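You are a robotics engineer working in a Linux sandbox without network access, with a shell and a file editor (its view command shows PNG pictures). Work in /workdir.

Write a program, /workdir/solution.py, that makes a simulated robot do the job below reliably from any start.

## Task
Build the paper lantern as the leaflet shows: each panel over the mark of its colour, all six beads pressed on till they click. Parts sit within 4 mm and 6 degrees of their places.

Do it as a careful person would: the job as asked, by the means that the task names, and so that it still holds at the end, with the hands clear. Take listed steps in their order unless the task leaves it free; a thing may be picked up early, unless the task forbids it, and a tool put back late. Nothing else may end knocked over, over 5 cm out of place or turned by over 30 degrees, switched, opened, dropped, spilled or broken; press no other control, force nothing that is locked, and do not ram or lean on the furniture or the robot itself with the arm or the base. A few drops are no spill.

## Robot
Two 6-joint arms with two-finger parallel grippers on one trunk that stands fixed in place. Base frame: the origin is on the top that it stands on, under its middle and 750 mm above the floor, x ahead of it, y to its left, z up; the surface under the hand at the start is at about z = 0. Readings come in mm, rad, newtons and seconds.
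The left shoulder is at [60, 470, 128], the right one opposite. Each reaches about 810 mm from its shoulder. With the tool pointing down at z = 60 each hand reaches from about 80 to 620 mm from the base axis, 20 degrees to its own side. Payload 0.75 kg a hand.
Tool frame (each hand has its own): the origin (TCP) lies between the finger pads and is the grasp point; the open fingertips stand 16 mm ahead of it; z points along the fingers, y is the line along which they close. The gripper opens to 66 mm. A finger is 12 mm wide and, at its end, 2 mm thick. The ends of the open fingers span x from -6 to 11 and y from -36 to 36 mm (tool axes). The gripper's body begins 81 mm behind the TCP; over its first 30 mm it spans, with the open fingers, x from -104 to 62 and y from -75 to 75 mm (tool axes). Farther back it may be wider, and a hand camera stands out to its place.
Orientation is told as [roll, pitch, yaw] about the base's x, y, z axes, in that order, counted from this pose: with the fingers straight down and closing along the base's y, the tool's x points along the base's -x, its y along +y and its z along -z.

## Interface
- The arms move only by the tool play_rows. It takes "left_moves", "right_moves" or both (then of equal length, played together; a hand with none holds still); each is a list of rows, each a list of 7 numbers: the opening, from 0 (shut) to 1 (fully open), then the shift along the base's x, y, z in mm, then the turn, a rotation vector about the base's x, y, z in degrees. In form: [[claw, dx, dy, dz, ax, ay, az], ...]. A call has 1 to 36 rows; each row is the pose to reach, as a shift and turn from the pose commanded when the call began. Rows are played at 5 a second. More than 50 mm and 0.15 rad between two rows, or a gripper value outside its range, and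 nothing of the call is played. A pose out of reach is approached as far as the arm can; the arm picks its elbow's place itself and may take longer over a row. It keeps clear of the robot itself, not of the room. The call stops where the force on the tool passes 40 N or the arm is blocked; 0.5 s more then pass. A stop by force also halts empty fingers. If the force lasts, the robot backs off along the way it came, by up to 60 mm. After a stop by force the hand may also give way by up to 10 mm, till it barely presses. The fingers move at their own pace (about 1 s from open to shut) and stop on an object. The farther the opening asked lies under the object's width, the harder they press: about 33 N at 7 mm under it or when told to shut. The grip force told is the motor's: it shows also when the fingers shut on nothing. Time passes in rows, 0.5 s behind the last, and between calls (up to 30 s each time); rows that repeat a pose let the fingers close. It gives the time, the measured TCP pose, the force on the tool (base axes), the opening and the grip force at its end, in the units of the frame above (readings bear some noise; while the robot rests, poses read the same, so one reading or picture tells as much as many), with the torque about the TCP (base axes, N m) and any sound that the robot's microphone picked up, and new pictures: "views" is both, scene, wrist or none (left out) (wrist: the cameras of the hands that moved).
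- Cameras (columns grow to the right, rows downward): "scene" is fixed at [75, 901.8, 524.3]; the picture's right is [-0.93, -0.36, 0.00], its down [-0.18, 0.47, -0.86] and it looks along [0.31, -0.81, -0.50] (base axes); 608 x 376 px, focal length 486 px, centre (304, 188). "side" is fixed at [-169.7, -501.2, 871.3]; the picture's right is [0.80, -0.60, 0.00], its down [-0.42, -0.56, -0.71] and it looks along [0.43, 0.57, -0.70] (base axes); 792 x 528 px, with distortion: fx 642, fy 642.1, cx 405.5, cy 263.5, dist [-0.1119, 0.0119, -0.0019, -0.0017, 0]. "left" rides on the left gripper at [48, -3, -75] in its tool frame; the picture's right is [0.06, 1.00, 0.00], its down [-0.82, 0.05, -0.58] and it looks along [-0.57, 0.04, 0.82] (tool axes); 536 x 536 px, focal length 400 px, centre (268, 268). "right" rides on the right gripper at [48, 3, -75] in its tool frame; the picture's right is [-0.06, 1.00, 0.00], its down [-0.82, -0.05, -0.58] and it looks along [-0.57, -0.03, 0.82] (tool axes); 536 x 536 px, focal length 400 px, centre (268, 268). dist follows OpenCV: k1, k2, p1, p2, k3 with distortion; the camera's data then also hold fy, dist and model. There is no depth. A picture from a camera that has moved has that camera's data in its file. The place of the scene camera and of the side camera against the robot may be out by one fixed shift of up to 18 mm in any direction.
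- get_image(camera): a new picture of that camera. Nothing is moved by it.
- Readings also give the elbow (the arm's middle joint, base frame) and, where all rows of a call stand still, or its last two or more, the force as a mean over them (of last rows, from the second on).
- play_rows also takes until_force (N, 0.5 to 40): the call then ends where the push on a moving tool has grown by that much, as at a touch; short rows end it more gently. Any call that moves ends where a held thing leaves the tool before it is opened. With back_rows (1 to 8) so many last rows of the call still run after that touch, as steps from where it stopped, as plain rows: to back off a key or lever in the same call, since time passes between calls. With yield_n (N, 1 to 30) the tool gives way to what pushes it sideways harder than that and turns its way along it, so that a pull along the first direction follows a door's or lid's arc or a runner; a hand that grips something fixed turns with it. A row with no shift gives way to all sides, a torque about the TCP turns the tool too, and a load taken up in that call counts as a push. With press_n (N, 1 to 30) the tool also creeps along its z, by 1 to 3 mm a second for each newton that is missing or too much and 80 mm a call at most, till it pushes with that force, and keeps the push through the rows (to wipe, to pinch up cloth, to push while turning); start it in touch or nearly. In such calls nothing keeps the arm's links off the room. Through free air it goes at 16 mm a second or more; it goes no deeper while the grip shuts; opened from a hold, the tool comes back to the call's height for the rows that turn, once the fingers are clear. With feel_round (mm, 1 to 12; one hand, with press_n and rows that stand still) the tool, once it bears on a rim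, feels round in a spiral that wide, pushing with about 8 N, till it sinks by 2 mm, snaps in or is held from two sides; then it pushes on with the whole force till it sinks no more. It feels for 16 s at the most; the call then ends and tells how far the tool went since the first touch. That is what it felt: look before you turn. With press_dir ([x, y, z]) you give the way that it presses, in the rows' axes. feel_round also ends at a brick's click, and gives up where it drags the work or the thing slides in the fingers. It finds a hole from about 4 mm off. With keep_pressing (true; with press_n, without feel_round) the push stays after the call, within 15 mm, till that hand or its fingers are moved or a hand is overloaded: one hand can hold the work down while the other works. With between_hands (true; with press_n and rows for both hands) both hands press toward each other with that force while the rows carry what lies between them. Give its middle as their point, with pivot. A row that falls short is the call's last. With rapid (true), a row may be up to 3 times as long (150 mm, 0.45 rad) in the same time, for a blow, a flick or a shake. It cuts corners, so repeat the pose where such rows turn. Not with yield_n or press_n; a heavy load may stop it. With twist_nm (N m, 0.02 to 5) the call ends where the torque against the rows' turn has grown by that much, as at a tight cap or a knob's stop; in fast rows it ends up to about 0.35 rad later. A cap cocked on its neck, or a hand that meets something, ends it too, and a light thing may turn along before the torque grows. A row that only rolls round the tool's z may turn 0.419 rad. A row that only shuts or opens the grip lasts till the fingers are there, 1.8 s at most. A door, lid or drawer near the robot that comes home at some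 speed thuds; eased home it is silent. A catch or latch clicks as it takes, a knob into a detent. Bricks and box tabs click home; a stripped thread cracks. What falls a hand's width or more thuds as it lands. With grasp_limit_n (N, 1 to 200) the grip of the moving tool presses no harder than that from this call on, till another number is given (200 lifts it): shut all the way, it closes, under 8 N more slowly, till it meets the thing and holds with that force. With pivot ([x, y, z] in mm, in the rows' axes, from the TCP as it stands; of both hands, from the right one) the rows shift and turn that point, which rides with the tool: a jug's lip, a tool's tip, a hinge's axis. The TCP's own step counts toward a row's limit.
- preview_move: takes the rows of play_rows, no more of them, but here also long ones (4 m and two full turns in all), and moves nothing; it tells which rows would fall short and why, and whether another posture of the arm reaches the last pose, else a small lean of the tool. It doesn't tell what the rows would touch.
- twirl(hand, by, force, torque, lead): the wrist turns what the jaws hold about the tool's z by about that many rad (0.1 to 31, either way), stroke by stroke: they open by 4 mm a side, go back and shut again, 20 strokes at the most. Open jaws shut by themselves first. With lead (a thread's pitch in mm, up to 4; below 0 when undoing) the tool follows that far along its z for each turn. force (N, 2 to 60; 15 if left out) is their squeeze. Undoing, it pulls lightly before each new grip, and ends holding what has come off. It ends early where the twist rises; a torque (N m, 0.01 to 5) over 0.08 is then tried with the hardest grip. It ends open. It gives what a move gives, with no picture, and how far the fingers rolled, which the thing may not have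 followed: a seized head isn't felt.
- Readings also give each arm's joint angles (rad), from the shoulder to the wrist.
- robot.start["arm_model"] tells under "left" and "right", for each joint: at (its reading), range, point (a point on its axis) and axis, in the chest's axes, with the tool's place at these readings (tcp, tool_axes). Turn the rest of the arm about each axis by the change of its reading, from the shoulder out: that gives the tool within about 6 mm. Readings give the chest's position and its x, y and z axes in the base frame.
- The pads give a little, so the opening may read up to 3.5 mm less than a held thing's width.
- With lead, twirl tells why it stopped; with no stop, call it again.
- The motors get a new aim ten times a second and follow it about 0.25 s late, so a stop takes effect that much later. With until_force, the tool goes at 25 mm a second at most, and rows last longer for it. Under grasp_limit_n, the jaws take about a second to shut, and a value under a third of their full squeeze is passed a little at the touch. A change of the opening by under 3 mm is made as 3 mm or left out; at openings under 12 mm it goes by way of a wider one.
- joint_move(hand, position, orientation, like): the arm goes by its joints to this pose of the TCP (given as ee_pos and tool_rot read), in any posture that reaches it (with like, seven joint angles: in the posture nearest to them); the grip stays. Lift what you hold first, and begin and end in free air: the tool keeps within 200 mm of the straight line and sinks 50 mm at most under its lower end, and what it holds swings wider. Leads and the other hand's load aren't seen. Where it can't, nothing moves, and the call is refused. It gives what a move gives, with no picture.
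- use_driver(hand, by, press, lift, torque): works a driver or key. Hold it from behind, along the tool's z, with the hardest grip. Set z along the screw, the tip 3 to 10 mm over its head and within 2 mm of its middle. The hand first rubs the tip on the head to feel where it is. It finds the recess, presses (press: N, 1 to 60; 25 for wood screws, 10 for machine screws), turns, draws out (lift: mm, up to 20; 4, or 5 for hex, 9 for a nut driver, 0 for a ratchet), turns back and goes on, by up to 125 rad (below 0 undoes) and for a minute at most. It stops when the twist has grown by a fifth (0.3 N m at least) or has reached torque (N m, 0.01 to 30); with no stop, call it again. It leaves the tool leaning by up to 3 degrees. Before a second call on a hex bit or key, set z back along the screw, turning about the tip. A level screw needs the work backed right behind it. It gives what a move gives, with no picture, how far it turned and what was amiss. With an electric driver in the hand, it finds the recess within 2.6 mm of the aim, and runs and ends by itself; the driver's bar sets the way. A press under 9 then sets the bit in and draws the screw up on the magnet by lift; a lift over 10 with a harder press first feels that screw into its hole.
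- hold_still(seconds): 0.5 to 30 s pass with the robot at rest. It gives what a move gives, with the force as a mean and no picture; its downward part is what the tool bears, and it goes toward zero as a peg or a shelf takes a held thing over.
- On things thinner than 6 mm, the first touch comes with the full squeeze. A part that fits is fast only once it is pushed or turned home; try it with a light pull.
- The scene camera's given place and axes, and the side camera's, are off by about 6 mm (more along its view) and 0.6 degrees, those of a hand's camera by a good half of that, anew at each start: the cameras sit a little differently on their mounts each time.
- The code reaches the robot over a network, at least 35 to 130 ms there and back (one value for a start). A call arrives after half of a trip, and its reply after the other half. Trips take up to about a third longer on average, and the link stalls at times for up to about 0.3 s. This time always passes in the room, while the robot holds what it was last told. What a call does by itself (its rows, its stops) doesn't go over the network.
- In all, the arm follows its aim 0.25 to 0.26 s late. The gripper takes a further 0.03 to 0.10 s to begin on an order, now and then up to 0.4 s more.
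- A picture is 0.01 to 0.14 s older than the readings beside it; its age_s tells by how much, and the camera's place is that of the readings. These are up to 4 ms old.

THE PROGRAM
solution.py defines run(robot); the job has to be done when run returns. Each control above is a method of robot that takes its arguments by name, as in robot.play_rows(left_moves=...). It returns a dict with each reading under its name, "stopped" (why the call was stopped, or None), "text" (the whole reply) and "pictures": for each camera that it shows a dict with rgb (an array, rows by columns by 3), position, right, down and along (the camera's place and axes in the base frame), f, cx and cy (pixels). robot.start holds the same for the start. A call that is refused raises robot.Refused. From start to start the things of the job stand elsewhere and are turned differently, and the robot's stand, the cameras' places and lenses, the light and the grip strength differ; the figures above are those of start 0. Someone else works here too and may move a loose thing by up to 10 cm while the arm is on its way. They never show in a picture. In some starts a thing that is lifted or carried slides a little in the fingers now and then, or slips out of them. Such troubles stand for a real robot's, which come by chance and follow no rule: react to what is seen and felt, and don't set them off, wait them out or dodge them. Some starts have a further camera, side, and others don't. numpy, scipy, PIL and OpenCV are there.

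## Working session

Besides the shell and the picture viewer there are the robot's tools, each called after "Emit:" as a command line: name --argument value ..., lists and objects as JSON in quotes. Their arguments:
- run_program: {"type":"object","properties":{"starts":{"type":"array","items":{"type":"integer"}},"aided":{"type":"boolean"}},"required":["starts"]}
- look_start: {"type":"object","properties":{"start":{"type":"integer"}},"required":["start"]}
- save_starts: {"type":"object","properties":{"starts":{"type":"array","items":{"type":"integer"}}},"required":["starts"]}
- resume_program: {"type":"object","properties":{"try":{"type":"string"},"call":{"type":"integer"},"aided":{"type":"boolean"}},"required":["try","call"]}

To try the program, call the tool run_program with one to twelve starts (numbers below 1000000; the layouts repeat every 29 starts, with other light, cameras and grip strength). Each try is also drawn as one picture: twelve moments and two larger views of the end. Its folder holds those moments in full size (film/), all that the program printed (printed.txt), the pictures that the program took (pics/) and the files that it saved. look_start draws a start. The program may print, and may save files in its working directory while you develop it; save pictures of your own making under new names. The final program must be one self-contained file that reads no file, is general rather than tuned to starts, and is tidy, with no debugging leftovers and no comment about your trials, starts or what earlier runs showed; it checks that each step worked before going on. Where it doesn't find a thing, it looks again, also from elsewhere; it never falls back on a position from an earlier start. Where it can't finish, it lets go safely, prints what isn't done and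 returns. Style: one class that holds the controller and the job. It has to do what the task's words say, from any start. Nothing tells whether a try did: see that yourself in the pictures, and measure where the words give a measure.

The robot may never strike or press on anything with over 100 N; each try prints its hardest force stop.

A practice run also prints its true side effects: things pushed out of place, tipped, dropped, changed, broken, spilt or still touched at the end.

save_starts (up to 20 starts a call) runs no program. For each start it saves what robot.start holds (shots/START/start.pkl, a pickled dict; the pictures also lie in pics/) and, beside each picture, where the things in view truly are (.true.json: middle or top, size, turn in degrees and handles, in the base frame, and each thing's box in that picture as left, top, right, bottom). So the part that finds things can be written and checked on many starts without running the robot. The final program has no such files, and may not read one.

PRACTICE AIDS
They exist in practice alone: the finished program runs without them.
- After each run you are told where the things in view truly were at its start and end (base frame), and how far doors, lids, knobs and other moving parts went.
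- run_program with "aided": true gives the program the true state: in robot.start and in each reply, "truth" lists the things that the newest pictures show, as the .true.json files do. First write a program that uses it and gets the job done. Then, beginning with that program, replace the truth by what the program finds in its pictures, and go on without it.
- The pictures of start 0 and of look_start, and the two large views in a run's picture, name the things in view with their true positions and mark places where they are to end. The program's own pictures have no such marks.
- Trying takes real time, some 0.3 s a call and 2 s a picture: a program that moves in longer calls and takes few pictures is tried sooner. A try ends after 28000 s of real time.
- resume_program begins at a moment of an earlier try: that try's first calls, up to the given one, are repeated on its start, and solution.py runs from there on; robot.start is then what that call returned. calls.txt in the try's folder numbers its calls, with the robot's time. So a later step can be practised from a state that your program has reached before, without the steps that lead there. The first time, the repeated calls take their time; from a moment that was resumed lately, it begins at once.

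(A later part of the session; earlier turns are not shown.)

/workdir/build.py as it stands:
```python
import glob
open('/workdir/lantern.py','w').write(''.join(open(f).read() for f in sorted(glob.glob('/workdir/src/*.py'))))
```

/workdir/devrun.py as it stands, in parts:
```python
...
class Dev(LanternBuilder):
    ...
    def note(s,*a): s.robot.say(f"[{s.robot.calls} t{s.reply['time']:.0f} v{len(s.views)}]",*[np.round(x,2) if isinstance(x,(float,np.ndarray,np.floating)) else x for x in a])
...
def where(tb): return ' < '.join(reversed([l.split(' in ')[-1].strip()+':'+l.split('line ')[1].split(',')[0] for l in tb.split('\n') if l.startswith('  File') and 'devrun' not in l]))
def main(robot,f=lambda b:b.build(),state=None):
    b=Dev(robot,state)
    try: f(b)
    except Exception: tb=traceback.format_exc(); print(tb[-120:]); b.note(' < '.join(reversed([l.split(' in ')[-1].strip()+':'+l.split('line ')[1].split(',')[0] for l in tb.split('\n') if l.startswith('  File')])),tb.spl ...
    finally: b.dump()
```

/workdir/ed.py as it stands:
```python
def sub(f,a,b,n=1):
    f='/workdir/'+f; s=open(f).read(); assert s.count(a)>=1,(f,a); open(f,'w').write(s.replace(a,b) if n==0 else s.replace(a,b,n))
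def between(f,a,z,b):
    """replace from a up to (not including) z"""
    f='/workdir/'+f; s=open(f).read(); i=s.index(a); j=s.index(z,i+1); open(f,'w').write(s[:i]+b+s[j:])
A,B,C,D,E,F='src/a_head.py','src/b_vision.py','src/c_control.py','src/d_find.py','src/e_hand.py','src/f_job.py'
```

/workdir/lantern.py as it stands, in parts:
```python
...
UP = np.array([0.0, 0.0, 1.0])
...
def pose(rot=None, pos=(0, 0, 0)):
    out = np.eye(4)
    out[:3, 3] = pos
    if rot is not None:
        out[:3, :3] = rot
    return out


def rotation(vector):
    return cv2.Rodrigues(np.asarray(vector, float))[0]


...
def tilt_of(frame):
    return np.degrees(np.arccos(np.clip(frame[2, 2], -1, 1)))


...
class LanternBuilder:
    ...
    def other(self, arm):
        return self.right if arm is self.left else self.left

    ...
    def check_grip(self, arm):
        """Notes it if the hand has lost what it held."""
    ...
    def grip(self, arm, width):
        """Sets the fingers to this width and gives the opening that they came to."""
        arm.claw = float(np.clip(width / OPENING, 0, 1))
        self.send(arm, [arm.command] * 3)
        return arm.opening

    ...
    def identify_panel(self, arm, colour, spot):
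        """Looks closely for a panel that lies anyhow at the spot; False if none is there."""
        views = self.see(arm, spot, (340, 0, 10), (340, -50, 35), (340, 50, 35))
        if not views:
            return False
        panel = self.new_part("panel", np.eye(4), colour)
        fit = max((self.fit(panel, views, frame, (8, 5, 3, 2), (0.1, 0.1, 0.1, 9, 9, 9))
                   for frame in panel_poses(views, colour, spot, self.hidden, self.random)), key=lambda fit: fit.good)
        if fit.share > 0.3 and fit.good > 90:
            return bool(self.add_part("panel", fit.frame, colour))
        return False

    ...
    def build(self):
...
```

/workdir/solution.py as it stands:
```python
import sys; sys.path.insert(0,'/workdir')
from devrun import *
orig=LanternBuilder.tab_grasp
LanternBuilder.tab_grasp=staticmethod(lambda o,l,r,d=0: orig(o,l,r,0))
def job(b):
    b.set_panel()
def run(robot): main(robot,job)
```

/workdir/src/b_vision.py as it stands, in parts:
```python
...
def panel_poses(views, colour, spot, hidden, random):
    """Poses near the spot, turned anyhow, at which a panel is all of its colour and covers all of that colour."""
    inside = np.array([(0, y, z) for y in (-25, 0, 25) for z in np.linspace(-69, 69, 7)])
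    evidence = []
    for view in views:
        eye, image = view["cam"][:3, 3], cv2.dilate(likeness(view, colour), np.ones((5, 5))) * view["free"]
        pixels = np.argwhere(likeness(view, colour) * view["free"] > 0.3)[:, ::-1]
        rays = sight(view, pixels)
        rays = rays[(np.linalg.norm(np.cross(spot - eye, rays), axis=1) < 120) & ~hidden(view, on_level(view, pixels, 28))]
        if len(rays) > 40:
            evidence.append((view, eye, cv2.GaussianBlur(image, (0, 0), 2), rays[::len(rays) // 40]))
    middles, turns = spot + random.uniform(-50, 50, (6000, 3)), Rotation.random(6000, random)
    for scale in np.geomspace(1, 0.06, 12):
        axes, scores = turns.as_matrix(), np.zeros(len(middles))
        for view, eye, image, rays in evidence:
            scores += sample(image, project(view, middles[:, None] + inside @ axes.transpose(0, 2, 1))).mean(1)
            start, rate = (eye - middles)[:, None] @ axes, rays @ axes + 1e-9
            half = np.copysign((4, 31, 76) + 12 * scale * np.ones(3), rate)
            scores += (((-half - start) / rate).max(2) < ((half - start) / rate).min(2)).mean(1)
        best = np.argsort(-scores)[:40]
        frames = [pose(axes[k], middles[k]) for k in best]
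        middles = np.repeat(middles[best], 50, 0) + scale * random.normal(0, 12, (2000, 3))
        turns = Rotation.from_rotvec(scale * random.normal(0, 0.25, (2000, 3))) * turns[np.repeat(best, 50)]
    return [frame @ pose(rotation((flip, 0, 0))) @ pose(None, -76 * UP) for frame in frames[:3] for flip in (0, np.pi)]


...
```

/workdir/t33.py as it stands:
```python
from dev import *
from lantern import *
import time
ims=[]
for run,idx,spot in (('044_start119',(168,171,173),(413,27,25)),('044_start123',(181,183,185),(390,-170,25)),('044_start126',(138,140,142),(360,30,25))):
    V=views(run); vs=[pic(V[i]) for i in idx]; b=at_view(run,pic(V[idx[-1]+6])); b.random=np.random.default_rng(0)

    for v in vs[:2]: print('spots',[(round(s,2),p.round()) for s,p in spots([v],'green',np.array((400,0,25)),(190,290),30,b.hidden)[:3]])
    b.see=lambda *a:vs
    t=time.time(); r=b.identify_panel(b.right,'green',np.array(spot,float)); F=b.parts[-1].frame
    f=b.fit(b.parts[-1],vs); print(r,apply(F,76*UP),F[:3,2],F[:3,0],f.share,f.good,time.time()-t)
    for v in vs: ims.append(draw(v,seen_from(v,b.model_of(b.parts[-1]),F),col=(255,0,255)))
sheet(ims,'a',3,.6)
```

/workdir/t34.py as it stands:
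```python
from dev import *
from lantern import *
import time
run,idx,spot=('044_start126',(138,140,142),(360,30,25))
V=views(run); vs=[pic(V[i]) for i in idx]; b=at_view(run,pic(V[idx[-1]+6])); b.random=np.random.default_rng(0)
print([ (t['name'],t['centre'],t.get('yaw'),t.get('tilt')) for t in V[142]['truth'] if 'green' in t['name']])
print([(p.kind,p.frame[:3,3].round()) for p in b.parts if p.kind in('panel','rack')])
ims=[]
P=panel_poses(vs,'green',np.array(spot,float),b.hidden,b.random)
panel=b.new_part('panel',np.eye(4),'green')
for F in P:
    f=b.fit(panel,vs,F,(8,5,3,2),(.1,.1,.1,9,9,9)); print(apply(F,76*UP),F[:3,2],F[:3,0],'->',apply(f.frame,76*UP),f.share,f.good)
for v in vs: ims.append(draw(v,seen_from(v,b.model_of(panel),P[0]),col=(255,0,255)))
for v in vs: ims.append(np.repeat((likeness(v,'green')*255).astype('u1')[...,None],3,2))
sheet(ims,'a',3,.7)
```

```bash
cd /workdir && cat > e37.py <<'E'
from ed import *
sub(B,'''        frames = [pose(axes[k], middles[k]) for k in best]
''','''        frame = pose(axes[best[0]], middles[best[0]])
''')
sub(B,'''    return [frame @ pose(rotation((flip, 0, 0))) @ pose(None, -76 * UP) for frame in frames[:3] for flip in (0, np.pi)]''','''    return [frame @ pose(rotation((flip + turn, 0, 0))) @ pose(None, -76 * UP)
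            for turn in (0, -0.15, 0.15, -0.3, 0.3) for flip in (0, np.pi)]''')
sub(D,"(8, 5, 3, 2), (0.1, 0.1, 0.1, 9, 9, 9))","(12, 8, 5, 3, 2), (0.2, 0.2, 0.2, 9, 9, 9))")
E
python3 e37.py; python3 build.py; sed -i 's/(8,5,3,2),(.1,.1,.1/(12,8,5,3,2),(.2,.2,.2/' t34.py; python3 t34.py; python3 t33.py
```

```text
[('green lantern panel', [374.0, 10.0, 42.0], 89.0, 101), ('green lantern panel', [472.0, -155.0, 84.0], -87.0, 1)]
[('panel', array([152., 173.,  22.])), ('panel', array([271., 202.,  23.])), ('panel', array([288., 133.,  23.])), ('panel', array([168., 104.,  23.])), ('panel', array([ 465., -153.,    8.])), ('rack', array([ 466., -153.,    8.]))]
[369.88   8.11  40.3 ] [-0.07 -0.92  0.39] [ 1.   -0.06  0.02] -> [371.51  13.51  34.04] 0.28834976243957655 115.91660450070978
[369.88   8.11  40.3 ] [ 0.07  0.92 -0.39] [ 1.   -0.06  0.02] -> [371.7    8.41  35.74] 0.2845014458028335 77.09989181256788
[369.88   8.11  40.3 ] [-0.06 -0.85  0.52] [ 1.   -0.06  0.02] -> [371.54  13.03  31.93] 0.27167851686702515 111.1165133986133
[369.88   8.11  40.3 ] [ 0.06  0.85 -0.52] [ 1.   -0.06  0.02] -> [372.37   9.07  33.55] 0.27995040401208054 69.70765059900806
[369.88   8.11  40.3 ] [-0.07 -0.97  0.25] [ 1.   -0.06  0.02] -> [370.09  12.7   39.95] 0.27619595733068886 111.85936271892898
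[369.88   8.11  40.3 ] [ 0.07  0.97 -0.25] [ 1.   -0.06  0.02] -> [371.79   8.39  36.2 ] 0.2926990811881351 80.19954824554901
[369.88   8.11  40.3 ] [-0.06 -0.76  0.65] [ 1.   -0.06  0.02] -> [372.04  13.4   33.59] 0.20710779635417437 83.67154972708644
[369.88   8.11  40.3 ] [ 0.06  0.76 -0.65] [ 1.   -0.06  0.02] -> [371.97   9.93  31.06] 0.28351295209897565 58.12015518029001
[369.88   8.11  40.3 ] [-0.07 -0.99  0.1 ] [ 1.   -0.06  0.02] -> [370.4    9.24  38.92] 0.24338115176053263 80.80254238449683
[369.88   8.11  40.3 ] [ 0.07  0.99 -0.1 ] [ 1.   -0.06  0.02] -> [371.13  11.28  38.77] 0.2662061948160151 68.6811982625319
spots [(np.float64(0.51), array([400.,  65.,  25.])), (np.float64(0.49), array([410., -20.,  25.]))]
spots [(np.float64(0.56), array([405.,  60.,  25.])), (np.float64(0.54), array([415., -25.,  25.]))]
True [414.38  30.66   6.82] [-0.1   0.99 -0.01] [0.07 0.02 1.  ] 0.48932104185040515 305.8256511565032 3.656327486038208
spots [(np.float64(0.58), array([ 405., -235.,   25.])), (np.float64(0.49), array([ 350., -150.,   25.]))]
spots [(np.float64(0.55), array([ 405., -230.,   25.])), (np.float64(0.53), array([ 350., -150.,   25.]))]
True [ 378.01 -194.32   35.8 ] [ 0.56 -0.83  0.  ] [-0.03 -0.02 -1.  ] 0.5985282268708934 375.2771982480501 3.98183536529541
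spots [(np.float64(0.54), array([ 580., -265.,   25.])), (np.float64(0.22), array([375.,  25.,  25.])), (np.float64(0.2), array([375., -20.,  25.]))]
spots [(np.float64(0.56), array([ 585., -255.,   25.]))]Traceback (most recent call last):
  File "/workdir/t33.py", line 11, in <module>
    f=b.fit(b.parts[-1],vs); print(r,apply(F,76*UP),F[:3,2],F[:3,0],f.share,f.good,time.time()-t)
  File "/workdir/lantern.py", line 1097, in fit
    return fit_pose(views, self.model_of(part) if model is None else model,
                           ~~~~~~~~~~~~~^^^^^^
  File "/workdir/lantern.py", line 1128, in model_of
    return MODELS[part.kind]
           ~~~~~~^^^^^^^^^^^
KeyError: 'rack'
```

```bash
cd /workdir && cat t8.py | head -40; cat wrapper.py; cat lg.sh; time python3 t8.py 3 2>&1 | tail -12
```

```text
"""whole-job dry run on a true layout"""
from fake import *
import json,glob
def things(n):
    T={}
    for f in glob.glob(f'/workdir/shots/{n}/pics/*.true.json'):
        for t in json.load(open(f))['things']: T[t['name'],tuple(t['centre'])]=t
    return list(T.values())
class Dry(Fake):
    def T(s,name): return [t for t in s.things if name in t['name']]
    def fr(s,t,h,extra=0):
        F=yawed(np.radians(t['yaw']+extra))@pose(rotation((0,np.radians(t.get('tilt',0)),0))); return shifted(F,np.array(t['centre'])-h*F[:3,2])
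    def sight_base(s,v):
        if not s.base: s.base=s.add_part('base',s.fr(s.T('base')[0],20)); s.colours=('red','yellow','green')*2
        return True
    def sight_roof(s,v,m):
        s.roof=s.roof or s.add_part('roof',s.fr(s.T('roof')[0],22)); return True
    def survey_posts(s):
        for t in s.T('post'): s.add_part('post',s.fr(t,82)); s.add_part('cup',s.fr(t,82))
        s.floors['left']=85.
    def survey_board(s):
        assert not s.board,'second survey'
        c=np.mean([t['centre'] for t in s.T('post')],0); s.board=s.add_part('board',pose(None,(c[0]-100,c[1],0))); s.floors['left']=30.
        s.add_part('candle',s.fr(s.T('candle')[0],34))
        for t in s.T('bead'): s.add_part('bead',s.fr(t,9.5))
        if BEADS: s.forget(s.loose('bead')[1:])
        r=np.random.default_rng(s.n)
        while len(s.loose('bead'))<6:
            p=np.array([r.uniform(190,400),c[1]+r.uniform(-100,100),8]); tilt=r.choice([0,0,0,86,125,154])
            if min(distance(q.shape,q.frame,p[None]+9*UP)[0] for q in s.parts if q is not s.board)>16: s.add_part('bead',s.fr(dict(yaw=r.uniform(0,360),tilt=tilt,centre=p+9.5*UP),9.5))
    def survey_panels(s):
        if not s.loose('panel'):
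            for t in s.T('panel'): t['tilt']=0; F=s.fr(t,76,90); s.add_part('panel',F,t['name'].split()[0]); s.add_part('rack',F)
        s.floors['right']=60.
    def start_up(s):
        for a,l in zip(s.arms,LENS): a.lens=l
        super().start_up()
BEADS=0
LENS=[a.lens for a in state('025_start0').arms]
if __name__=="__main__":
import sys; sys.path.insert(0,'/workdir')
from devrun import *
def run(robot): main(robot)
#!/bin/bash
# lg.sh RUN FROM TO [exclude-regex]
awk -v a=$2 -v b=$3 '{n=$1; if(n=="EVT"||n=="PRV") n=$2; gsub(/\[/,"",n); if(n+0>=a && n+0<=b) print}' /workdir/runs/$1/dbg.txt | grep -v "${4:-CHECKPOINT}" | sed 's/ t[0-9]* v/ v/; s/  */ /g' | cut -c1-${W:-125}
== layout 3 6 6
rearranged bead 125 -> 90 cpu 23
rearranged bead 90 -> 0 cpu 6
rearranged bead 125 -> 90 cpu 24
rearranged bead 90 -> 0 cpu 4
The lantern is built.
rows/5 1220 cpu 141
real	3m38.695s
user	2m21.690s
sys	0m0.275s
```

```bash
cd /workdir && cp wrapper.py solution.py && ls runs/044_start126/*.pkl runs/044_start123/*.pkl runs/044_start119/*.pkl | xargs -n1 basename | tr '\n' ' '; W=150 ./lg.sh 044_start126 755 775
```

```text
end.pkl s00.pkl s01.pkl s02.pkl s03.pkl s04.pkl s05.pkl s06.pkl s07.pkl s08.pkl s09.pkl s10.pkl s11.pkl s12.pkl s13.pkl s14.pkl s15.pkl s16.pkl s17.pkl s18.pkl s19.pkl t148.pkl t460.pkl t515.pkl t643.pkl t661.pkl t697.pkl t726.pkl t753.pkl t796.pkl t823.pkl t850.pkl t877.pkl t904.pkl views.pkl end.pkl s00.pkl s01.pkl s02.pkl s03.pkl s04.pkl s05.pkl s06.pkl s07.pkl s08.pkl s09.pkl s10.pkl s11.pkl s12.pkl s13.pkl s14.pkl s15.pkl s16.pkl s17.pkl s18.pkl s19.pkl t1035.pkl t1062.pkl t1089.pkl t1116.pkl t1143.pkl t201.pkl t216.pkl t436.pkl t719.pkl t733.pkl t838.pkl t891.pkl t945.pkl t972.pkl t999.pkl views.pkl end.pkl s00.pkl s01.pkl s02.pkl s03.pkl s04.pkl s05.pkl s06.pkl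 s07.pkl s08.pkl s09.pkl s10.pkl s11.pkl s12.pkl s13.pkl s14.pkl s15.pkl s16.pkl s17.pkl s18.pkl s19.pkl t1013.pkl t1040.pkl t1067.pkl t770.pkl t862.pkl t889.pkl t916.pkl t959.pkl t986.pkl views.pkl [755 v135] glide True [-18.5 17.4 154.4] [-2.6, 2.7, -3.7] open 10.9
[756 v135] glide True [-13.6 15.8 158.6] [-1.0, 0.0, 3.5] open 10.9
[757 v135] glide True [-14.4 13.3 160.3] [1.4, -0.2, 9.8] open 10.9
[758 v135] grip left 26.0 -> 25.9 0.1
[760 v136] locate verify panel 1 share 0.71 good 52 [ 0.5 -0.3 -0.1] [-1.1 3.1 1.4]
[762 v136] grip left 66.0 -> 65.9 0.1
[762 v136] plan right panel [ 466. -152. 8.] score 7.2 lean 50 cpu 0.0
[762 v136] plan right panel [ 466. -152. 8.] score -inf lean False cpu 0.0
[762 v136] plan right panel [371. -66. 8.] score 9.1 lean 50 cpu 0.0
[762 v136] plan right panel [371. -66. 8.] score -inf lean False cpu 0.0
[764 v137] locate take panel 1 share 0.55 good 49 [-0.4 1.6 0.2] [-3.4 -1.5 -0. ]
[767 v137] settle 0.62 in 3
[768 v137] slide lag [ 0.9 -0.1 -0.8] [-3.7, -2.0, 0.2] open 25.9
[769 v137] grip right 0 -> 10.9 33.5
EVT 770 1162.8 stopped in row 6 (right hand): the held thing left the tool; the commanded pose is now the measured one ['stopped in row 6 (right hand)
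[770 v137] TROUBLE the panel has slipped out of the fingers send:925 < follow:938 < slide:965 < take:1412 < take_panel:1732 < set_panel:1713 < build:1
[774 v137] grip right 66.0 -> 65.9 0.0
```

Emit:
resume_program --try "044_start126" --call 770 --aided true

```text
start 126: the program ran to its end; ended at 1337 s after 82 calls; force stops 0; side effects: none; picture: runs/047_start126/film.png
truly, at the start (base frame, mm): lantern base middle [226.0, 150.0, 20.0], turned -106.0 degrees; bamboo post middle [455.0, 496.0, 90.0], turned -93.0 degrees; bamboo post middle [451.0, 421.0, 90.0], turned -93.0 degrees; bamboo post middle [447.0, 347.0, 90.0], turned -93.0 degrees; bamboo post middle [395.0, 500.0, 90.0], turned -93.0 degrees; bamboo post middle [391.0, 425.0, 90.0], turned -93.0 degrees; bamboo post middle [387.0, 350.0, 90.0], turned -93.0 degrees; battery candle middle [205.0, 386.0, 42.0], turned 167.0 degrees; lantern roof middle [194.0, -119.0, 30.0], turned 106.0 degrees; red lantern panel middle [467.0, -65.0, 84.0], turned -87.0 degrees; yellow lantern panel middle [421.0, -68.0, 84.0], turned -87.0 degrees; green lantern panel middle [375.0, -70.0, 84.0], turned -87.0 degrees; red lantern panel middle [426.0, -157.0, 84.0], turned -87.0 degrees; yellow lantern panel middle [380.0, -160.0, 84.0], turned -87.0 degrees; green lantern panel middle [472.0, -155.0, 84.0], turned -87.0 degrees; gold bead middle [241.0, 336.0, 18.0], turned 55.0 degrees
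truly, at the end (base frame, mm): lantern base middle [226.0, 150.0, 20.0], turned -106.0 degrees; bamboo post middle [168.0, 209.0, 90.0], turned -156.0 degrees; bamboo post middle [146.0, 130.0, 90.0], turned -175.0 degrees; bamboo post middle [203.0, 71.0, 90.0], turned -155.0 degrees; bamboo post middle [248.0, 229.0, 90.0], turned -136.0 degrees; bamboo post middle [305.0, 170.0, 90.0], turned -116.0 degrees; bamboo post middle [283.0, 91.0, 90.0], turned -136.0 degrees; battery candle middle [226.0, 149.0, 66.0], turned 6.0 degrees; lantern roof middle [225.0, 150.0, 174.0], turned 134.0 degrees; red lantern panel middle [157.0, 170.0, 100.0], turned -106.0 degrees; yellow lantern panel middle [277.0, 199.0, 100.0], turned -47.0 degrees; green lantern panel middle [242.0, 81.0, 100.0], turned 14.0 degrees; red lantern panel middle [293.0, 131.0, 100.0], turned -106.0 degrees; yellow lantern panel middle [175.0, 101.0, 100.0], turned -46.0 degrees; green lantern panel middle [207.0, 219.0, 100.0], turned 13.0 degrees; gold bead middle [283.0, 91.0, 170.0], turned 31.0 degrees
The lantern is built.
```

```bash
cd /workdir; W=170 ./lg.sh 047_start126 0 2000 'CHECKPOINT\|glide\|settle' | head -80
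```

```text
[777 v1] locate hand_over panel 1 share 0.70 good 71 [-0. -0.6 1.3] [ 1.5 2.7 -0.3]
[780 v1] slide lag [-1.2 0.4 3.8] [1.7, 0.0, 2.5] open 25.9
[781 v1] grip left 0 -> 10.9 33.3
[782 v1] grip right 26.0 -> 25.9 0.1
[784 v1] grip right 66.0 -> 65.9 0.1
[791 v4] fit roof 1 share 0.58 good 63 [ 0. 0. -0.4] [-2. 0. 0.4]
[791 v4] fit roof 1 share 0.66 good 75 [0. 0. 0.] [-1.4 0.2 -0.1]
[791 v4] fit roof 1 share 0.66 good 42 [ 0. 0. -0.] [ 0.7 -0.3 -0. ]
[791 v4] locate check_hold panel 3 share 0.56 good 268 [-0.6 3.8 0.3] [-6.6 0.4 -4.4]
[791 v4] hold panel [-0.3 3.8 -0.2] [-2.3 1.3 4. ] open 10.9
[808 v4] grip left 26.0 -> 25.9 0.0
[810 v5] locate verify panel 1 share 0.71 good 53 [-0.8 0.2 0.5] [-0.1 -2.2 1.1]
[812 v5] grip left 66.0 -> 65.9 0.1
[812 v5] plan right panel [ 466. -152. 8.] score 3.2 lean 50 cpu 0.0
[814 v6] locate take panel 1 share 0.52 good 46 [-0.5 1.4 -0.1] [-2.2 0.5 -0. ]
[819 v6] slide lag [-0.9 -0.7 -0.4] [0.9, 0.5, 2.6] open 25.9
[820 v6] grip right 0 -> 10.9 32.7
[825 v7] locate hand_over panel 1 share 0.70 good 65 [ 0.1 -1.4 1. ] [ 4. 0.9 -0.7]
[829 v7] slide lag [-1.5 -0.6 1. ] [0.6, -0.5, 3.0] open 25.9
[830 v7] grip left 0 -> 10.9 33.3
[831 v7] grip right 26.0 -> 25.9 0.2
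[833 v7] grip right 66.0 -> 65.9 0.0
[840 v10] fit roof 1 share 0.54 good 49 [ 0. -0. -0.] [-1.8 -0.9 -0.2]
[840 v10] fit roof 1 share 0.56 good 95 [-0. -0. 0.6] [-1.6 0.6 -0. ]
[840 v10] fit roof 1 share 0.60 good 98 [-0. -0. 0.5] [-0.5 0.6 -0.5]
[840 v10] locate check_hold panel 3 share 0.63 good 303 [-0.5 4.9 0.3] [-9.6 1.1 -7.7]
[840 v10] hold panel [-0.7 5. -0.1] [-0.8 1.9 6.5] open 10.9
[847 v10] grip left 26.0 -> 25.9 0.0
[849 v11] locate verify panel 1 share 0.65 good 49 [-0. 0.4 -0.1] [-0.7 -0.4 0.5]
[851 v11] grip left 66.0 -> 65.9 0.0
```

```bash
cd /workdir && cat t30.py; for p in 043 044 042 041 040; do python3 t30.py $p 2>&1 | cut -c1-220; done; ls runs | tr '\n' ' '
```

```text
import re,glob,sys,numpy as np
def nums(s): return np.array([float(x) for x in re.findall(r'-?\d+\.?\d*',s)])
for f in sorted(glob.glob('/workdir/runs/*/dbg.txt')):
    run=f.split('/')[-2]
    if run<sys.argv[1]: continue
    out=[]; n=0
    for l in open(f):
        c=re.match(r'\[(\d+) t(\d+)',l)
        m=re.search(r'hold (\w+) (\[.*?\]) (\[.*?\])',l)
        if m:
            n+=1; r,s=nums(m[2]),nums(m[3])
            if np.linalg.norm(s)>2.8 or np.linalg.norm(r)>3.5: out.append(f'{c[1]}:{m[1]} r{np.linalg.norm(r):.0f} {s.tolist()}')
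        m=re.search(r'locate hand_over.*?(\[.*?\]) (\[.*?\])',l)
        if m:
            r,s=nums(m[1]),nums(m[2])
            if abs(s[2])>2.6 or np.linalg.norm(r)>3: out.append(f'{c[1]}:HO r{np.linalg.norm(r):.0f} {s.tolist()}')
        m=re.search(r'the (\w+) has slipped',l)
        if m: out.append(f'{c[1]}:DROP {m[1]} t{c[2]}')
    print(run,n,'; '.join(out)[:700])
044_start119 20 307:bead r2 [-1.8, -0.7, -2.5]; 374:bead r1 [-3.2, -0.6, -0.7]; 484:HO r1 [2.6, 1.2, 3.6]; 498:panel r1 [1.7, 0.5, 2.2]; 697:DROP panel t1395
044_start122 21 45:post r1 [-1.4, -0.5, 2.5]; 111:post r1 [-1.8, -0.6, 2.8]; 128:post r1 [-1.7, -0.5, 3.3]; 423:bead r4 [1.2, -0.8, -1.7]; 728:panel r0 [-1.3, 0.1, 2.9]; 749:HO r1 [3.0, 0.7, 3.0]
044_start123 20 201:DROP roof t374; 545:bead r4 [2.0, 0.6, -2.4]; 613:bead r2 [-3.0, 0.9, 0.9]; 684:panel r0 [0.2, 1.4, 2.9]; 747:panel r5 [-1.5, 1.7, 8.7]; 820:panel r3 [4.5, 1.9, 7.5]; 838:DROP panel t1425; 907:panel r
044_start126 19 390:bead r4 [1.4, 0.7, -1.8]; 593:bead r5 [2.2, 0.7, -2.2]; 639:panel r4 [-1.0, 1.4, 5.3]; 716:panel r0 [-3.0, 1.4, 1.5]; 736:HO r2 [2.4, 0.7, 3.1]; 752:panel r2 [-2.8, 0.6, 2.5]; 770:DROP panel t1163
045_start126 2 787:panel r3 [-1.8, 0.6, 3.3]; 826:panel r1 [-2.6, 1.3, 0.8]
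046_start126 1 787:panel r1 [-1.3, 0.7, 2.6]
047_start126 2 791:panel r4 [-2.3, 1.3, 4.0]; 840:panel r5 [-0.8, 1.9, 6.5]
044_start119 20 307:bead r2 [-1.8, -0.7, -2.5]; 374:bead r1 [-3.2, -0.6, -0.7]; 484:HO r1 [2.6, 1.2, 3.6]; 498:panel r1 [1.7, 0.5, 2.2]; 697:DROP panel t1395
044_start122 21 45:post r1 [-1.4, -0.5, 2.5]; 111:post r1 [-1.8, -0.6, 2.8]; 128:post r1 [-1.7, -0.5, 3.3]; 423:bead r4 [1.2, -0.8, -1.7]; 728:panel r0 [-1.3, 0.1, 2.9]; 749:HO r1 [3.0, 0.7, 3.0]
044_start123 20 201:DROP roof t374; 545:bead r4 [2.0, 0.6, -2.4]; 613:bead r2 [-3.0, 0.9, 0.9]; 684:panel r0 [0.2, 1.4, 2.9]; 747:panel r5 [-1.5, 1.7, 8.7]; 820:panel r3 [4.5, 1.9, 7.5]; 838:DROP panel t1425; 907:panel r
044_start126 19 390:bead r4 [1.4, 0.7, -1.8]; 593:bead r5 [2.2, 0.7, -2.2]; 639:panel r4 [-1.0, 1.4, 5.3]; 716:panel r0 [-3.0, 1.4, 1.5]; 736:HO r2 [2.4, 0.7, 3.1]; 752:panel r2 [-2.8, 0.6, 2.5]; 770:DROP panel t1163
045_start126 2 787:panel r3 [-1.8, 0.6, 3.3]; 826:panel r1 [-2.6, 1.3, 0.8]
046_start126 1 787:panel r1 [-1.3, 0.7, 2.6]
047_start126 2 791:panel r4 [-2.3, 1.3, 4.0]; 840:panel r5 [-0.8, 1.9, 6.5]
042_start139 26 44:post r1 [-1.8, 0.0, 2.2]; 59:post r1 [-1.3, 0.0, 2.9]; 75:post r1 [-1.4, -0.0, 2.5]; 104:post r2 [-3.7, -0.1, -0.0]; 628:panel r1 [-3.2, -0.4, 1.9]; 657:panel r2 [-5.9, 0.0, -3.9]; 664:panel r2 [1.4, 0
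042_start141 20 62:post r1 [-1.3, -0.6, 3.4]
042_start142 20 475:panel r1 [-1.2, 0.7, 2.7]; 505:panel r1 [-1.9, -0.2, 2.3]; 540:panel r1 [-2.5, 0.7, 1.8]; 571:panel r1 [-2.1, 2.1, 2.2]; 637:panel r1 [-2.1, 1.8, 2.3]
044_start119 20 307:bead r2 [-1.8, -0.7, -2.5]; 374:bead r1 [-3.2, -0.6, -0.7]; 484:HO r1 [2.6, 1.2, 3.6]; 498:panel r1 [1.7, 0.5, 2.2]; 697:DROP panel t1395
044_start122 21 45:post r1 [-1.4, -0.5, 2.5]; 111:post r1 [-1.8, -0.6, 2.8]; 128:post r1 [-1.7, -0.5, 3.3]; 423:bead r4 [1.2, -0.8, -1.7]; 728:panel r0 [-1.3, 0.1, 2.9]; 749:HO r1 [3.0, 0.7, 3.0]
044_start123 20 201:DROP roof t374; 545:bead r4 [2.0, 0.6, -2.4]; 613:bead r2 [-3.0, 0.9, 0.9]; 684:panel r0 [0.2, 1.4, 2.9]; 747:panel r5 [-1.5, 1.7, 8.7]; 820:panel r3 [4.5, 1.9, 7.5]; 838:DROP panel t1425; 907:panel r
044_start126 19 390:bead r4 [1.4, 0.7, -1.8]; 593:bead r5 [2.2, 0.7, -2.2]; 639:panel r4 [-1.0, 1.4, 5.3]; 716:panel r0 [-3.0, 1.4, 1.5]; 736:HO r2 [2.4, 0.7, 3.1]; 752:panel r2 [-2.8, 0.6, 2.5]; 770:DROP panel t1163
045_start126 2 787:panel r3 [-1.8, 0.6, 3.3]; 826:panel r1 [-2.6, 1.3, 0.8]
046_start126 1 787:panel r1 [-1.3, 0.7, 2.6]
047_start126 2 791:panel r4 [-2.3, 1.3, 4.0]; 840:panel r5 [-0.8, 1.9, 6.5]
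041_start120 25 64:post r0 [-0.8, -1.0, 2.5]; 913:HO r2 [-1.8, -2.7, -3.5]; 934:panel r5 [2.8, 0.0, -5.8]; 942:panel r4 [-1.4, 0.8, 0.7]
041_start125 20 62:post r0 [-1.3, -0.5, 2.7]; 520:panel r1 [3.7, 0.2, 1.5]; 618:panel r4 [-0.5, -1.0, 3.8]
041_start129 21 250:DROP roof t442; 296:roof r4 [0.8, 0.3, 6.9]; 593:panel r1 [-1.5, -0.6, 3.5]; 630:panel r3 [-1.7, 0.1, 2.3]; 730:panel r1 [-2.7, 0.3, 1.1]
042_start139 26 44:post r1 [-1.8, 0.0, 2.2]; 59:post r1 [-1.3, 0.0, 2.9]; 75:post r1 [-1.4, -0.0, 2.5]; 104:post r2 [-3.7, -0.1, -0.0]; 628:panel r1 [-3.2, -0.4, 1.9]; 657:panel r2 [-5.9, 0.0, -3.9]; 664:panel r2 [1.4, 0
042_start141 20 62:post r1 [-1.3, -0.6, 3.4]
042_start142 20 475:panel r1 [-1.2, 0.7, 2.7]; 505:panel r1 [-1.9, -0.2, 2.3]; 540:panel r1 [-2.5, 0.7, 1.8]; 571:panel r1 [-2.1, 2.1, 2.2]; 637:panel r1 [-2.1, 1.8, 2.3]
044_start119 20 307:bead r2 [-1.8, -0.7, -2.5]; 374:bead r1 [-3.2, -0.6, -0.7]; 484:HO r1 [2.6, 1.2, 3.6]; 498:panel r1 [1.7, 0.5, 2.2]; 697:DROP panel t1395
044_start122 21 45:post r1 [-1.4, -0.5, 2.5]; 111:post r1 [-1.8, -0.6, 2.8]; 128:post r1 [-1.7, -0.5, 3.3]; 423:bead r4 [1.2, -0.8, -1.7]; 728:panel r0 [-1.3, 0.1, 2.9]; 749:HO r1 [3.0, 0.7, 3.0]
044_start123 20 201:DROP roof t374; 545:bead r4 [2.0, 0.6, -2.4]; 613:bead r2 [-3.0, 0.9, 0.9]; 684:panel r0 [0.2, 1.4, 2.9]; 747:panel r5 [-1.5, 1.7, 8.7]; 820:panel r3 [4.5, 1.9, 7.5]; 838:DROP panel t1425; 907:panel r
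044_start126 19 390:bead r4 [1.4, 0.7, -1.8]; 593:bead r5 [2.2, 0.7, -2.2]; 639:panel r4 [-1.0, 1.4, 5.3]; 716:panel r0 [-3.0, 1.4, 1.5]; 736:HO r2 [2.4, 0.7, 3.1]; 752:panel r2 [-2.8, 0.6, 2.5]; 770:DROP panel t1163
045_start126 2 787:panel r3 [-1.8, 0.6, 3.3]; 826:panel r1 [-2.6, 1.3, 0.8]
046_start126 1 787:panel r1 [-1.3, 0.7, 2.6]
047_start126 2 791:panel r4 [-2.3, 1.3, 4.0]; 840:panel r5 [-0.8, 1.9, 6.5]
041_start120 25 64:post r0 [-0.8, -1.0, 2.5]; 913:HO r2 [-1.8, -2.7, -3.5]; 934:panel r5 [2.8, 0.0, -5.8]; 942:panel r4 [-1.4, 0.8, 0.7]
041_start125 20 62:post r0 [-1.3, -0.5, 2.7]; 520:panel r1 [3.7, 0.2, 1.5]; 618:panel r4 [-0.5, -1.0, 3.8]
041_start129 21 250:DROP roof t442; 296:roof r4 [0.8, 0.3, 6.9]; 593:panel r1 [-1.5, -0.6, 3.5]; 630:panel r3 [-1.7, 0.1, 2.3]; 730:panel r1 [-2.7, 0.3, 1.1]
042_start139 26 44:post r1 [-1.8, 0.0, 2.2]; 59:post r1 [-1.3, 0.0, 2.9]; 75:post r1 [-1.4, -0.0, 2.5]; 104:post r2 [-3.7, -0.1, -0.0]; 628:panel r1 [-3.2, -0.4, 1.9]; 657:panel r2 [-5.9, 0.0, -3.9]; 664:panel r2 [1.4, 0
042_start141 20 62:post r1 [-1.3, -0.6, 3.4]
042_start142 20 475:panel r1 [-1.2, 0.7, 2.7]; 505:panel r1 [-1.9, -0.2, 2.3]; 540:panel r1 [-2.5, 0.7, 1.8]; 571:panel r1 [-2.1, 2.1, 2.2]; 637:panel r1 [-2.1, 1.8, 2.3]
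044_start119 20 307:bead r2 [-1.8, -0.7, -2.5]; 374:bead r1 [-3.2, -0.6, -0.7]; 484:HO r1 [2.6, 1.2, 3.6]; 498:panel r1 [1.7, 0.5, 2.2]; 697:DROP panel t1395
044_start122 21 45:post r1 [-1.4, -0.5, 2.5]; 111:post r1 [-1.8, -0.6, 2.8]; 128:post r1 [-1.7, -0.5, 3.3]; 423:bead r4 [1.2, -0.8, -1.7]; 728:panel r0 [-1.3, 0.1, 2.9]; 749:HO r1 [3.0, 0.7, 3.0]
044_start123 20 201:DROP roof t374; 545:bead r4 [2.0, 0.6, -2.4]; 613:bead r2 [-3.0, 0.9, 0.9]; 684:panel r0 [0.2, 1.4, 2.9]; 747:panel r5 [-1.5, 1.7, 8.7]; 820:panel r3 [4.5, 1.9, 7.5]; 838:DROP panel t1425; 907:panel r
044_start126 19 390:bead r4 [1.4, 0.7, -1.8]; 593:bead r5 [2.2, 0.7, -2.2]; 639:panel r4 [-1.0, 1.4, 5.3]; 716:panel r0 [-3.0, 1.4, 1.5]; 736:HO r2 [2.4, 0.7, 3.1]; 752:panel r2 [-2.8, 0.6, 2.5]; 770:DROP panel t1163
045_start126 2 787:panel r3 [-1.8, 0.6, 3.3]; 826:panel r1 [-2.6, 1.3, 0.8]
046_start126 1 787:panel r1 [-1.3, 0.7, 2.6]
047_start126 2 791:panel r4 [-2.3, 1.3, 4.0]; 840:panel r5 [-0.8, 1.9, 6.5]
003_start1 004_start0 005_start0 005_start12 005_start29 006_start0 006_start12 007_start12 008_start0 009_start0 010_start3 011_start0 012_start0 013_start0 014_start12 014_start17 014_start20 014_start25 014_start4 014_start8 015_start8 016_start17 017_start20 018_start8 019_start8 020_start0 021_start0 022_start0 023_start0 024_start0 025_start0 026_start12 027_start1 027_start2 028_start2 029_start2 030_start2 031_start2 032_start2 033_start10 033_start3 033_start4 033_start5 033_start6 033_start7 033_start8 033_start9 034_start12 034_start17 034_start5 034_start8 035_start103 036_start103 037_start103 038_start103 039_start103 040_start103 041_start120 041_start125 041_start129 042_start139 042_start141 042_start142 043_start103 044_start119 044_start122 044_start123 044_start126 045_start126 046_start126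 047_start126 
```

```bash
cd /workdir && cat >> devrun.py <<'E'

class Dropper(Dev):
    """practice only: lets the held part fall during a chosen move. drops = [(caller name, hand, kind, share of the move)]"""
    drops=[]
    def send(s,arm,commands):
        names=[]; f=sys._getframe(1)
        while f: names.append(f.f_code.co_name); f=f.f_back
        if Dropper.drops and arm.held and len(commands)>4:
            name,hand,kind,share=Dropper.drops[0]
            if name in names and hand==arm.name and kind==arm.held.kind and not s.other(arm).held:
                Dropper.drops.pop(0); held=arm.held
                super().send(arm,commands[:max(1,int(len(commands)*share))])
                s.note('LET FALL',kind,held.frame[:3,3].round(),'tilt %.0f'%tilt_of(held.frame))
                arm.held=None; s.grip(arm,arm.pinch.spread); s.grip(arm,0); arm.held=held; s.check_grip(arm)
        return super().send(arm,commands)
def dropping(robot,drops,f=lambda b:b.build(),state=None):
    Dropper.drops=list(drops); main(robot,f,state,Dropper)
E
python3 - <<'E'
from ed import *
sub('/workdir/devrun.py',"def main(robot,f=lambda b:b.build(),state=None):\n    b=Dev(robot,state)","def main(robot,f=lambda b:b.build(),state=None,cls=Dev):\n    b=cls(robot,state)")
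E
cat > solution.py <<'E'
import sys; sys.path.insert(0,'/workdir')
from devrun import *
def job(b):
    b.build()
def run(robot): dropping(robot,[('hand_over','right','panel',.3),('hand_over','right','panel',.9),('take','right','panel',.7)],job)
E
grep -n "failures" lantern.py | head -20; W=150 ./lg.sh 044_start126 740 765 'glide\|settle'
```

```text
711:        self.failures, self.doubted, self.decoys, self.fell = 0, False, [], np.zeros(3)
1231:        """Where a search begins: at x, and y to the left of the base; elsewhere after failures."""
1232:        return (x, self.base.frame[1, 3] + y, 0) + 70 * (self.failures > 1) * level(2.4 * self.failures)
1356:        known = self.roof and self.failures < 2
1694:                return sorted(parts, key=lambda part: apart(part.frame, self.base.frame))[self.failures // 2 % len(parts)]
1935:        if self.calibrated and (self.doubted or self.failures == 3):
1952:        while self.missing() and self.failures < 8:
1955:                if self.failures:
1961:                self.failures = 0
1963:                self.failures += 1
[741 v132] slide lag [ 1. -0. 1.3] [0.8, -0.2, 2.3] open 25.9
[742 v132] grip left 0 -> 10.9 32.8
[743 v132] grip right 26.0 -> 25.9 0.0
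[745 v132] grip right 66.0 -> 65.9 0.1
[752 v135] fit roof 1 share 0.66 good 70 [ 0. -0. -0.] [-0.3 0.4 -0.5]
[752 v135] fit roof 1 share 0.54 good 125 [-0. 0. 0.1] [-2.2 0.4 0.3]
[752 v135] fit roof 1 share 0.71 good 164 [ 0. 0. -0.1] [-0.7 -0.1 0.2]
[752 v135] locate check_hold panel 3 share 0.37 good 179 [1.7 1.3 0.2] [-1. 2.8 -2.8]
[752 v135] hold panel [-0.2 2.1 -0.2] [-2.8 0.6 2.5] open 10.9
[758 v135] grip left 26.0 -> 25.9 0.1
[760 v136] locate verify panel 1 share 0.71 good 52 [ 0.5 -0.3 -0.1] [-1.1 3.1 1.4]
[760 v136] CHECKPOINT s18
[762 v136] grip left 66.0 -> 65.9 0.1
[762 v136] plan right panel [ 466. -152. 8.] score 7.2 lean 50 cpu 0.0
[762 v136] plan right panel [ 466. -152. 8.] score -inf lean False cpu 0.0
[762 v136] plan right panel [371. -66. 8.] score 9.1 lean 50 cpu 0.0
[762 v136] plan right panel [371. -66. 8.] score -inf lean False cpu 0.0
[764 v137] locate take panel 1 share 0.55 good 49 [-0.4 1.6 0.2] [-3.4 -1.5 -0. ]Traceback (most recent call last):
  File "<stdin>", line 2, in <module>
  File "/workdir/ed.py", line 2, in sub
    f='/workdir/'+f; s=open(f).read(); assert s.count(a)>=1,(f,a); open(f,'w').write(s.replace(a,b) if n==0 else s.replace(a,b,n))
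                       ~~~~^^^
FileNotFoundError: [Errno 2] No such file or directory: '/workdir//workdir/devrun.py'
```

```bash
cd /workdir && python3 - <<'E'
from ed import *
sub('devrun.py',"def main(robot,f=lambda b:b.build(),state=None):\n    b=Dev(robot,state)","def main(robot,f=lambda b:b.build(),state=None,cls=Dev):\n    b=cls(robot,state)")
E
python3 -c "import devrun"
```

```text
(no output)
```

Emit:
resume_program --try "044_start126" --call 770 --aided true

```text
start 126: the program ran to its end; ended at 1733 s after 267 calls; force stops 0; side effects: none; picture: runs/048_start126/film.png
truly, at the start (base frame, mm): lantern base middle [226.0, 150.0, 20.0], turned -106.0 degrees; bamboo post middle [455.0, 496.0, 90.0], turned -93.0 degrees; bamboo post middle [451.0, 421.0, 90.0], turned -93.0 degrees; bamboo post middle [447.0, 347.0, 90.0], turned -93.0 degrees; bamboo post middle [395.0, 500.0, 90.0], turned -93.0 degrees; bamboo post middle [391.0, 425.0, 90.0], turned -93.0 degrees; bamboo post middle [387.0, 350.0, 90.0], turned -93.0 degrees; battery candle middle [205.0, 386.0, 42.0], turned 167.0 degrees; lantern roof middle [194.0, -119.0, 30.0], turned 106.0 degrees; red lantern panel middle [467.0, -65.0, 84.0], turned -87.0 degrees; yellow lantern panel middle [421.0, -68.0, 84.0], turned -87.0 degrees; green lantern panel middle [375.0, -70.0, 84.0], turned -87.0 degrees; red lantern panel middle [426.0, -157.0, 84.0], turned -87.0 degrees; yellow lantern panel middle [380.0, -160.0, 84.0], turned -87.0 degrees; green lantern panel middle [472.0, -155.0, 84.0], turned -87.0 degrees; gold bead middle [241.0, 336.0, 18.0], turned 55.0 degrees
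truly, at the end (base frame, mm): lantern base middle [226.0, 150.0, 20.0], turned -106.0 degrees; bamboo post middle [169.0, 209.0, 90.0], turned -156.0 degrees; bamboo post middle [146.0, 130.0, 90.0], turned -176.0 degrees; bamboo post middle [203.0, 72.0, 90.0], turned -154.0 degrees; bamboo post middle [248.0, 229.0, 90.0], turned -136.0 degrees; bamboo post middle [305.0, 170.0, 90.0], turned -115.0 degrees; bamboo post middle [283.0, 91.0, 90.0], turned -136.0 degrees; battery candle middle [226.0, 149.0, 66.0], turned 6.0 degrees; lantern roof middle [225.0, 150.0, 174.0], turned 134.0 degrees; red lantern panel middle [157.0, 170.0, 100.0], turned -106.0 degrees; yellow lantern panel middle [276.0, 200.0, 100.0], turned -46.0 degrees; green lantern panel middle [344.0, -184.0, 25.0], turned -150.0 degrees; red lantern panel middle [294.0, 131.0, 100.0], turned -106.0 degrees; yellow lantern panel middle [174.0, 102.0, 100.0], turned -46.0 degrees; green lantern panel middle [99.0, -71.0, 8.0], turned -79.0 degrees; gold bead middle [283.0, 91.0, 170.0], turned 30.0 degrees
Trouble 777 the panel has slipped out of the fingers
Trouble 829 the panel has slipped out of the fingers
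Trouble 875 no clear way
Trouble 915 no clear way
Trouble 955 no clear way
Trouble 995 no clear way
Trouble 1035 no clear way
Not done: the panels
```

```bash
cd /workdir; W=230 ./lg.sh 048_start126 0 920 'CHECKPOINT\|glide\|settle\|  fit' | head -50
```

```text
[775 v0] LET FALL panel [303. -50. 125.] tilt 6
EVT 776 1171.4 None ['heard: thud']
[776 v0] grip right 26.0 -> 25.9 0.1
[777 v0] grip right 0 -> 0.0 26.0
[777 v0] TROUBLE the panel has slipped out of the fingers check_grip:970 < follow:980 < travel:995 < go:1000 < hand_over:1860 < set_panel:1791 < build:1960
[782 v0] grip right 66.0 -> 65.9 0.0
[817 v17] identify_panel right [ 315. -135. 25.] True [ 338.4 -180.54 24.78] [ 0.5 -0.86 0. ] [([345.0, -183.0, 26.0], -149.0, 90), ([472.0, -155.0, 84.0], -87.0, 1)]
[818 v17] plan right panel [ 465. -153. 8.] score 3.9 lean 50 cpu 0.0
[818 v17] plan right panel [ 300. -115. 25.] score -26.9 lean 120 cpu 0.2
[820 v18] locate take panel 1 share 0.59 good 57 [-0.5 0.5 0.5] [-0.8 0.1 0.1]
[823 v18] slide lag [-2. 0.7 -2. ] [-3.5, -1.8, 0.4] open 25.9
[824 v18] grip right 0 -> 10.9 32.9
[827 v18] LET FALL panel [179. -55. 153.] tilt 19
EVT 828 1283.1 None ['heard: thud']
[828 v18] grip right 26.0 -> 25.9 0.1
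[829 v18] grip right 0 -> 0.0 25.8
[829 v18] TROUBLE the panel has slipped out of the fingers check_grip:970 < follow:980 < travel:995 < go:1000 < hand_over:1860 < set_panel:1791 < build:1960
[834 v18] grip right 66.0 -> 65.9 0.1
[874 v36] identify_panel right [ 310. -140. 25.] True [ 336.89 -181.38 24.47] [ 0.49 -0.87 0.01] [([344.0, -184.0, 25.0], -150.0, 90), ([99.0, -71.0, 8.0], -79.0, 92)]
[875 v36] plan right panel [ 299. -115. 24.] score -26.7 lean 120 cpu 0.2
[875 v36] TROUBLE no clear way travel:994 < go:1000 < take:1475 < take_panel:1825 < set_panel:1787 < build:1960
[914 v53] identify_panel right [ 310. -140. 25.] True [ 336.91 -181.27 24.46] [ 0.49 -0.87 0. ] [([344.0, -184.0, 25.0], -150.0, 90), ([99.0, -71.0, 8.0], -79.0, 92)]
[915 v53] plan right panel [ 299. -115. 24.] score -26.8 lean 120 cpu 0.2
[915 v53] TROUBLE no clear way travel:994 < go:1000 < take:1475 < take_panel:1825 < set_panel:1787 < build:1960
```

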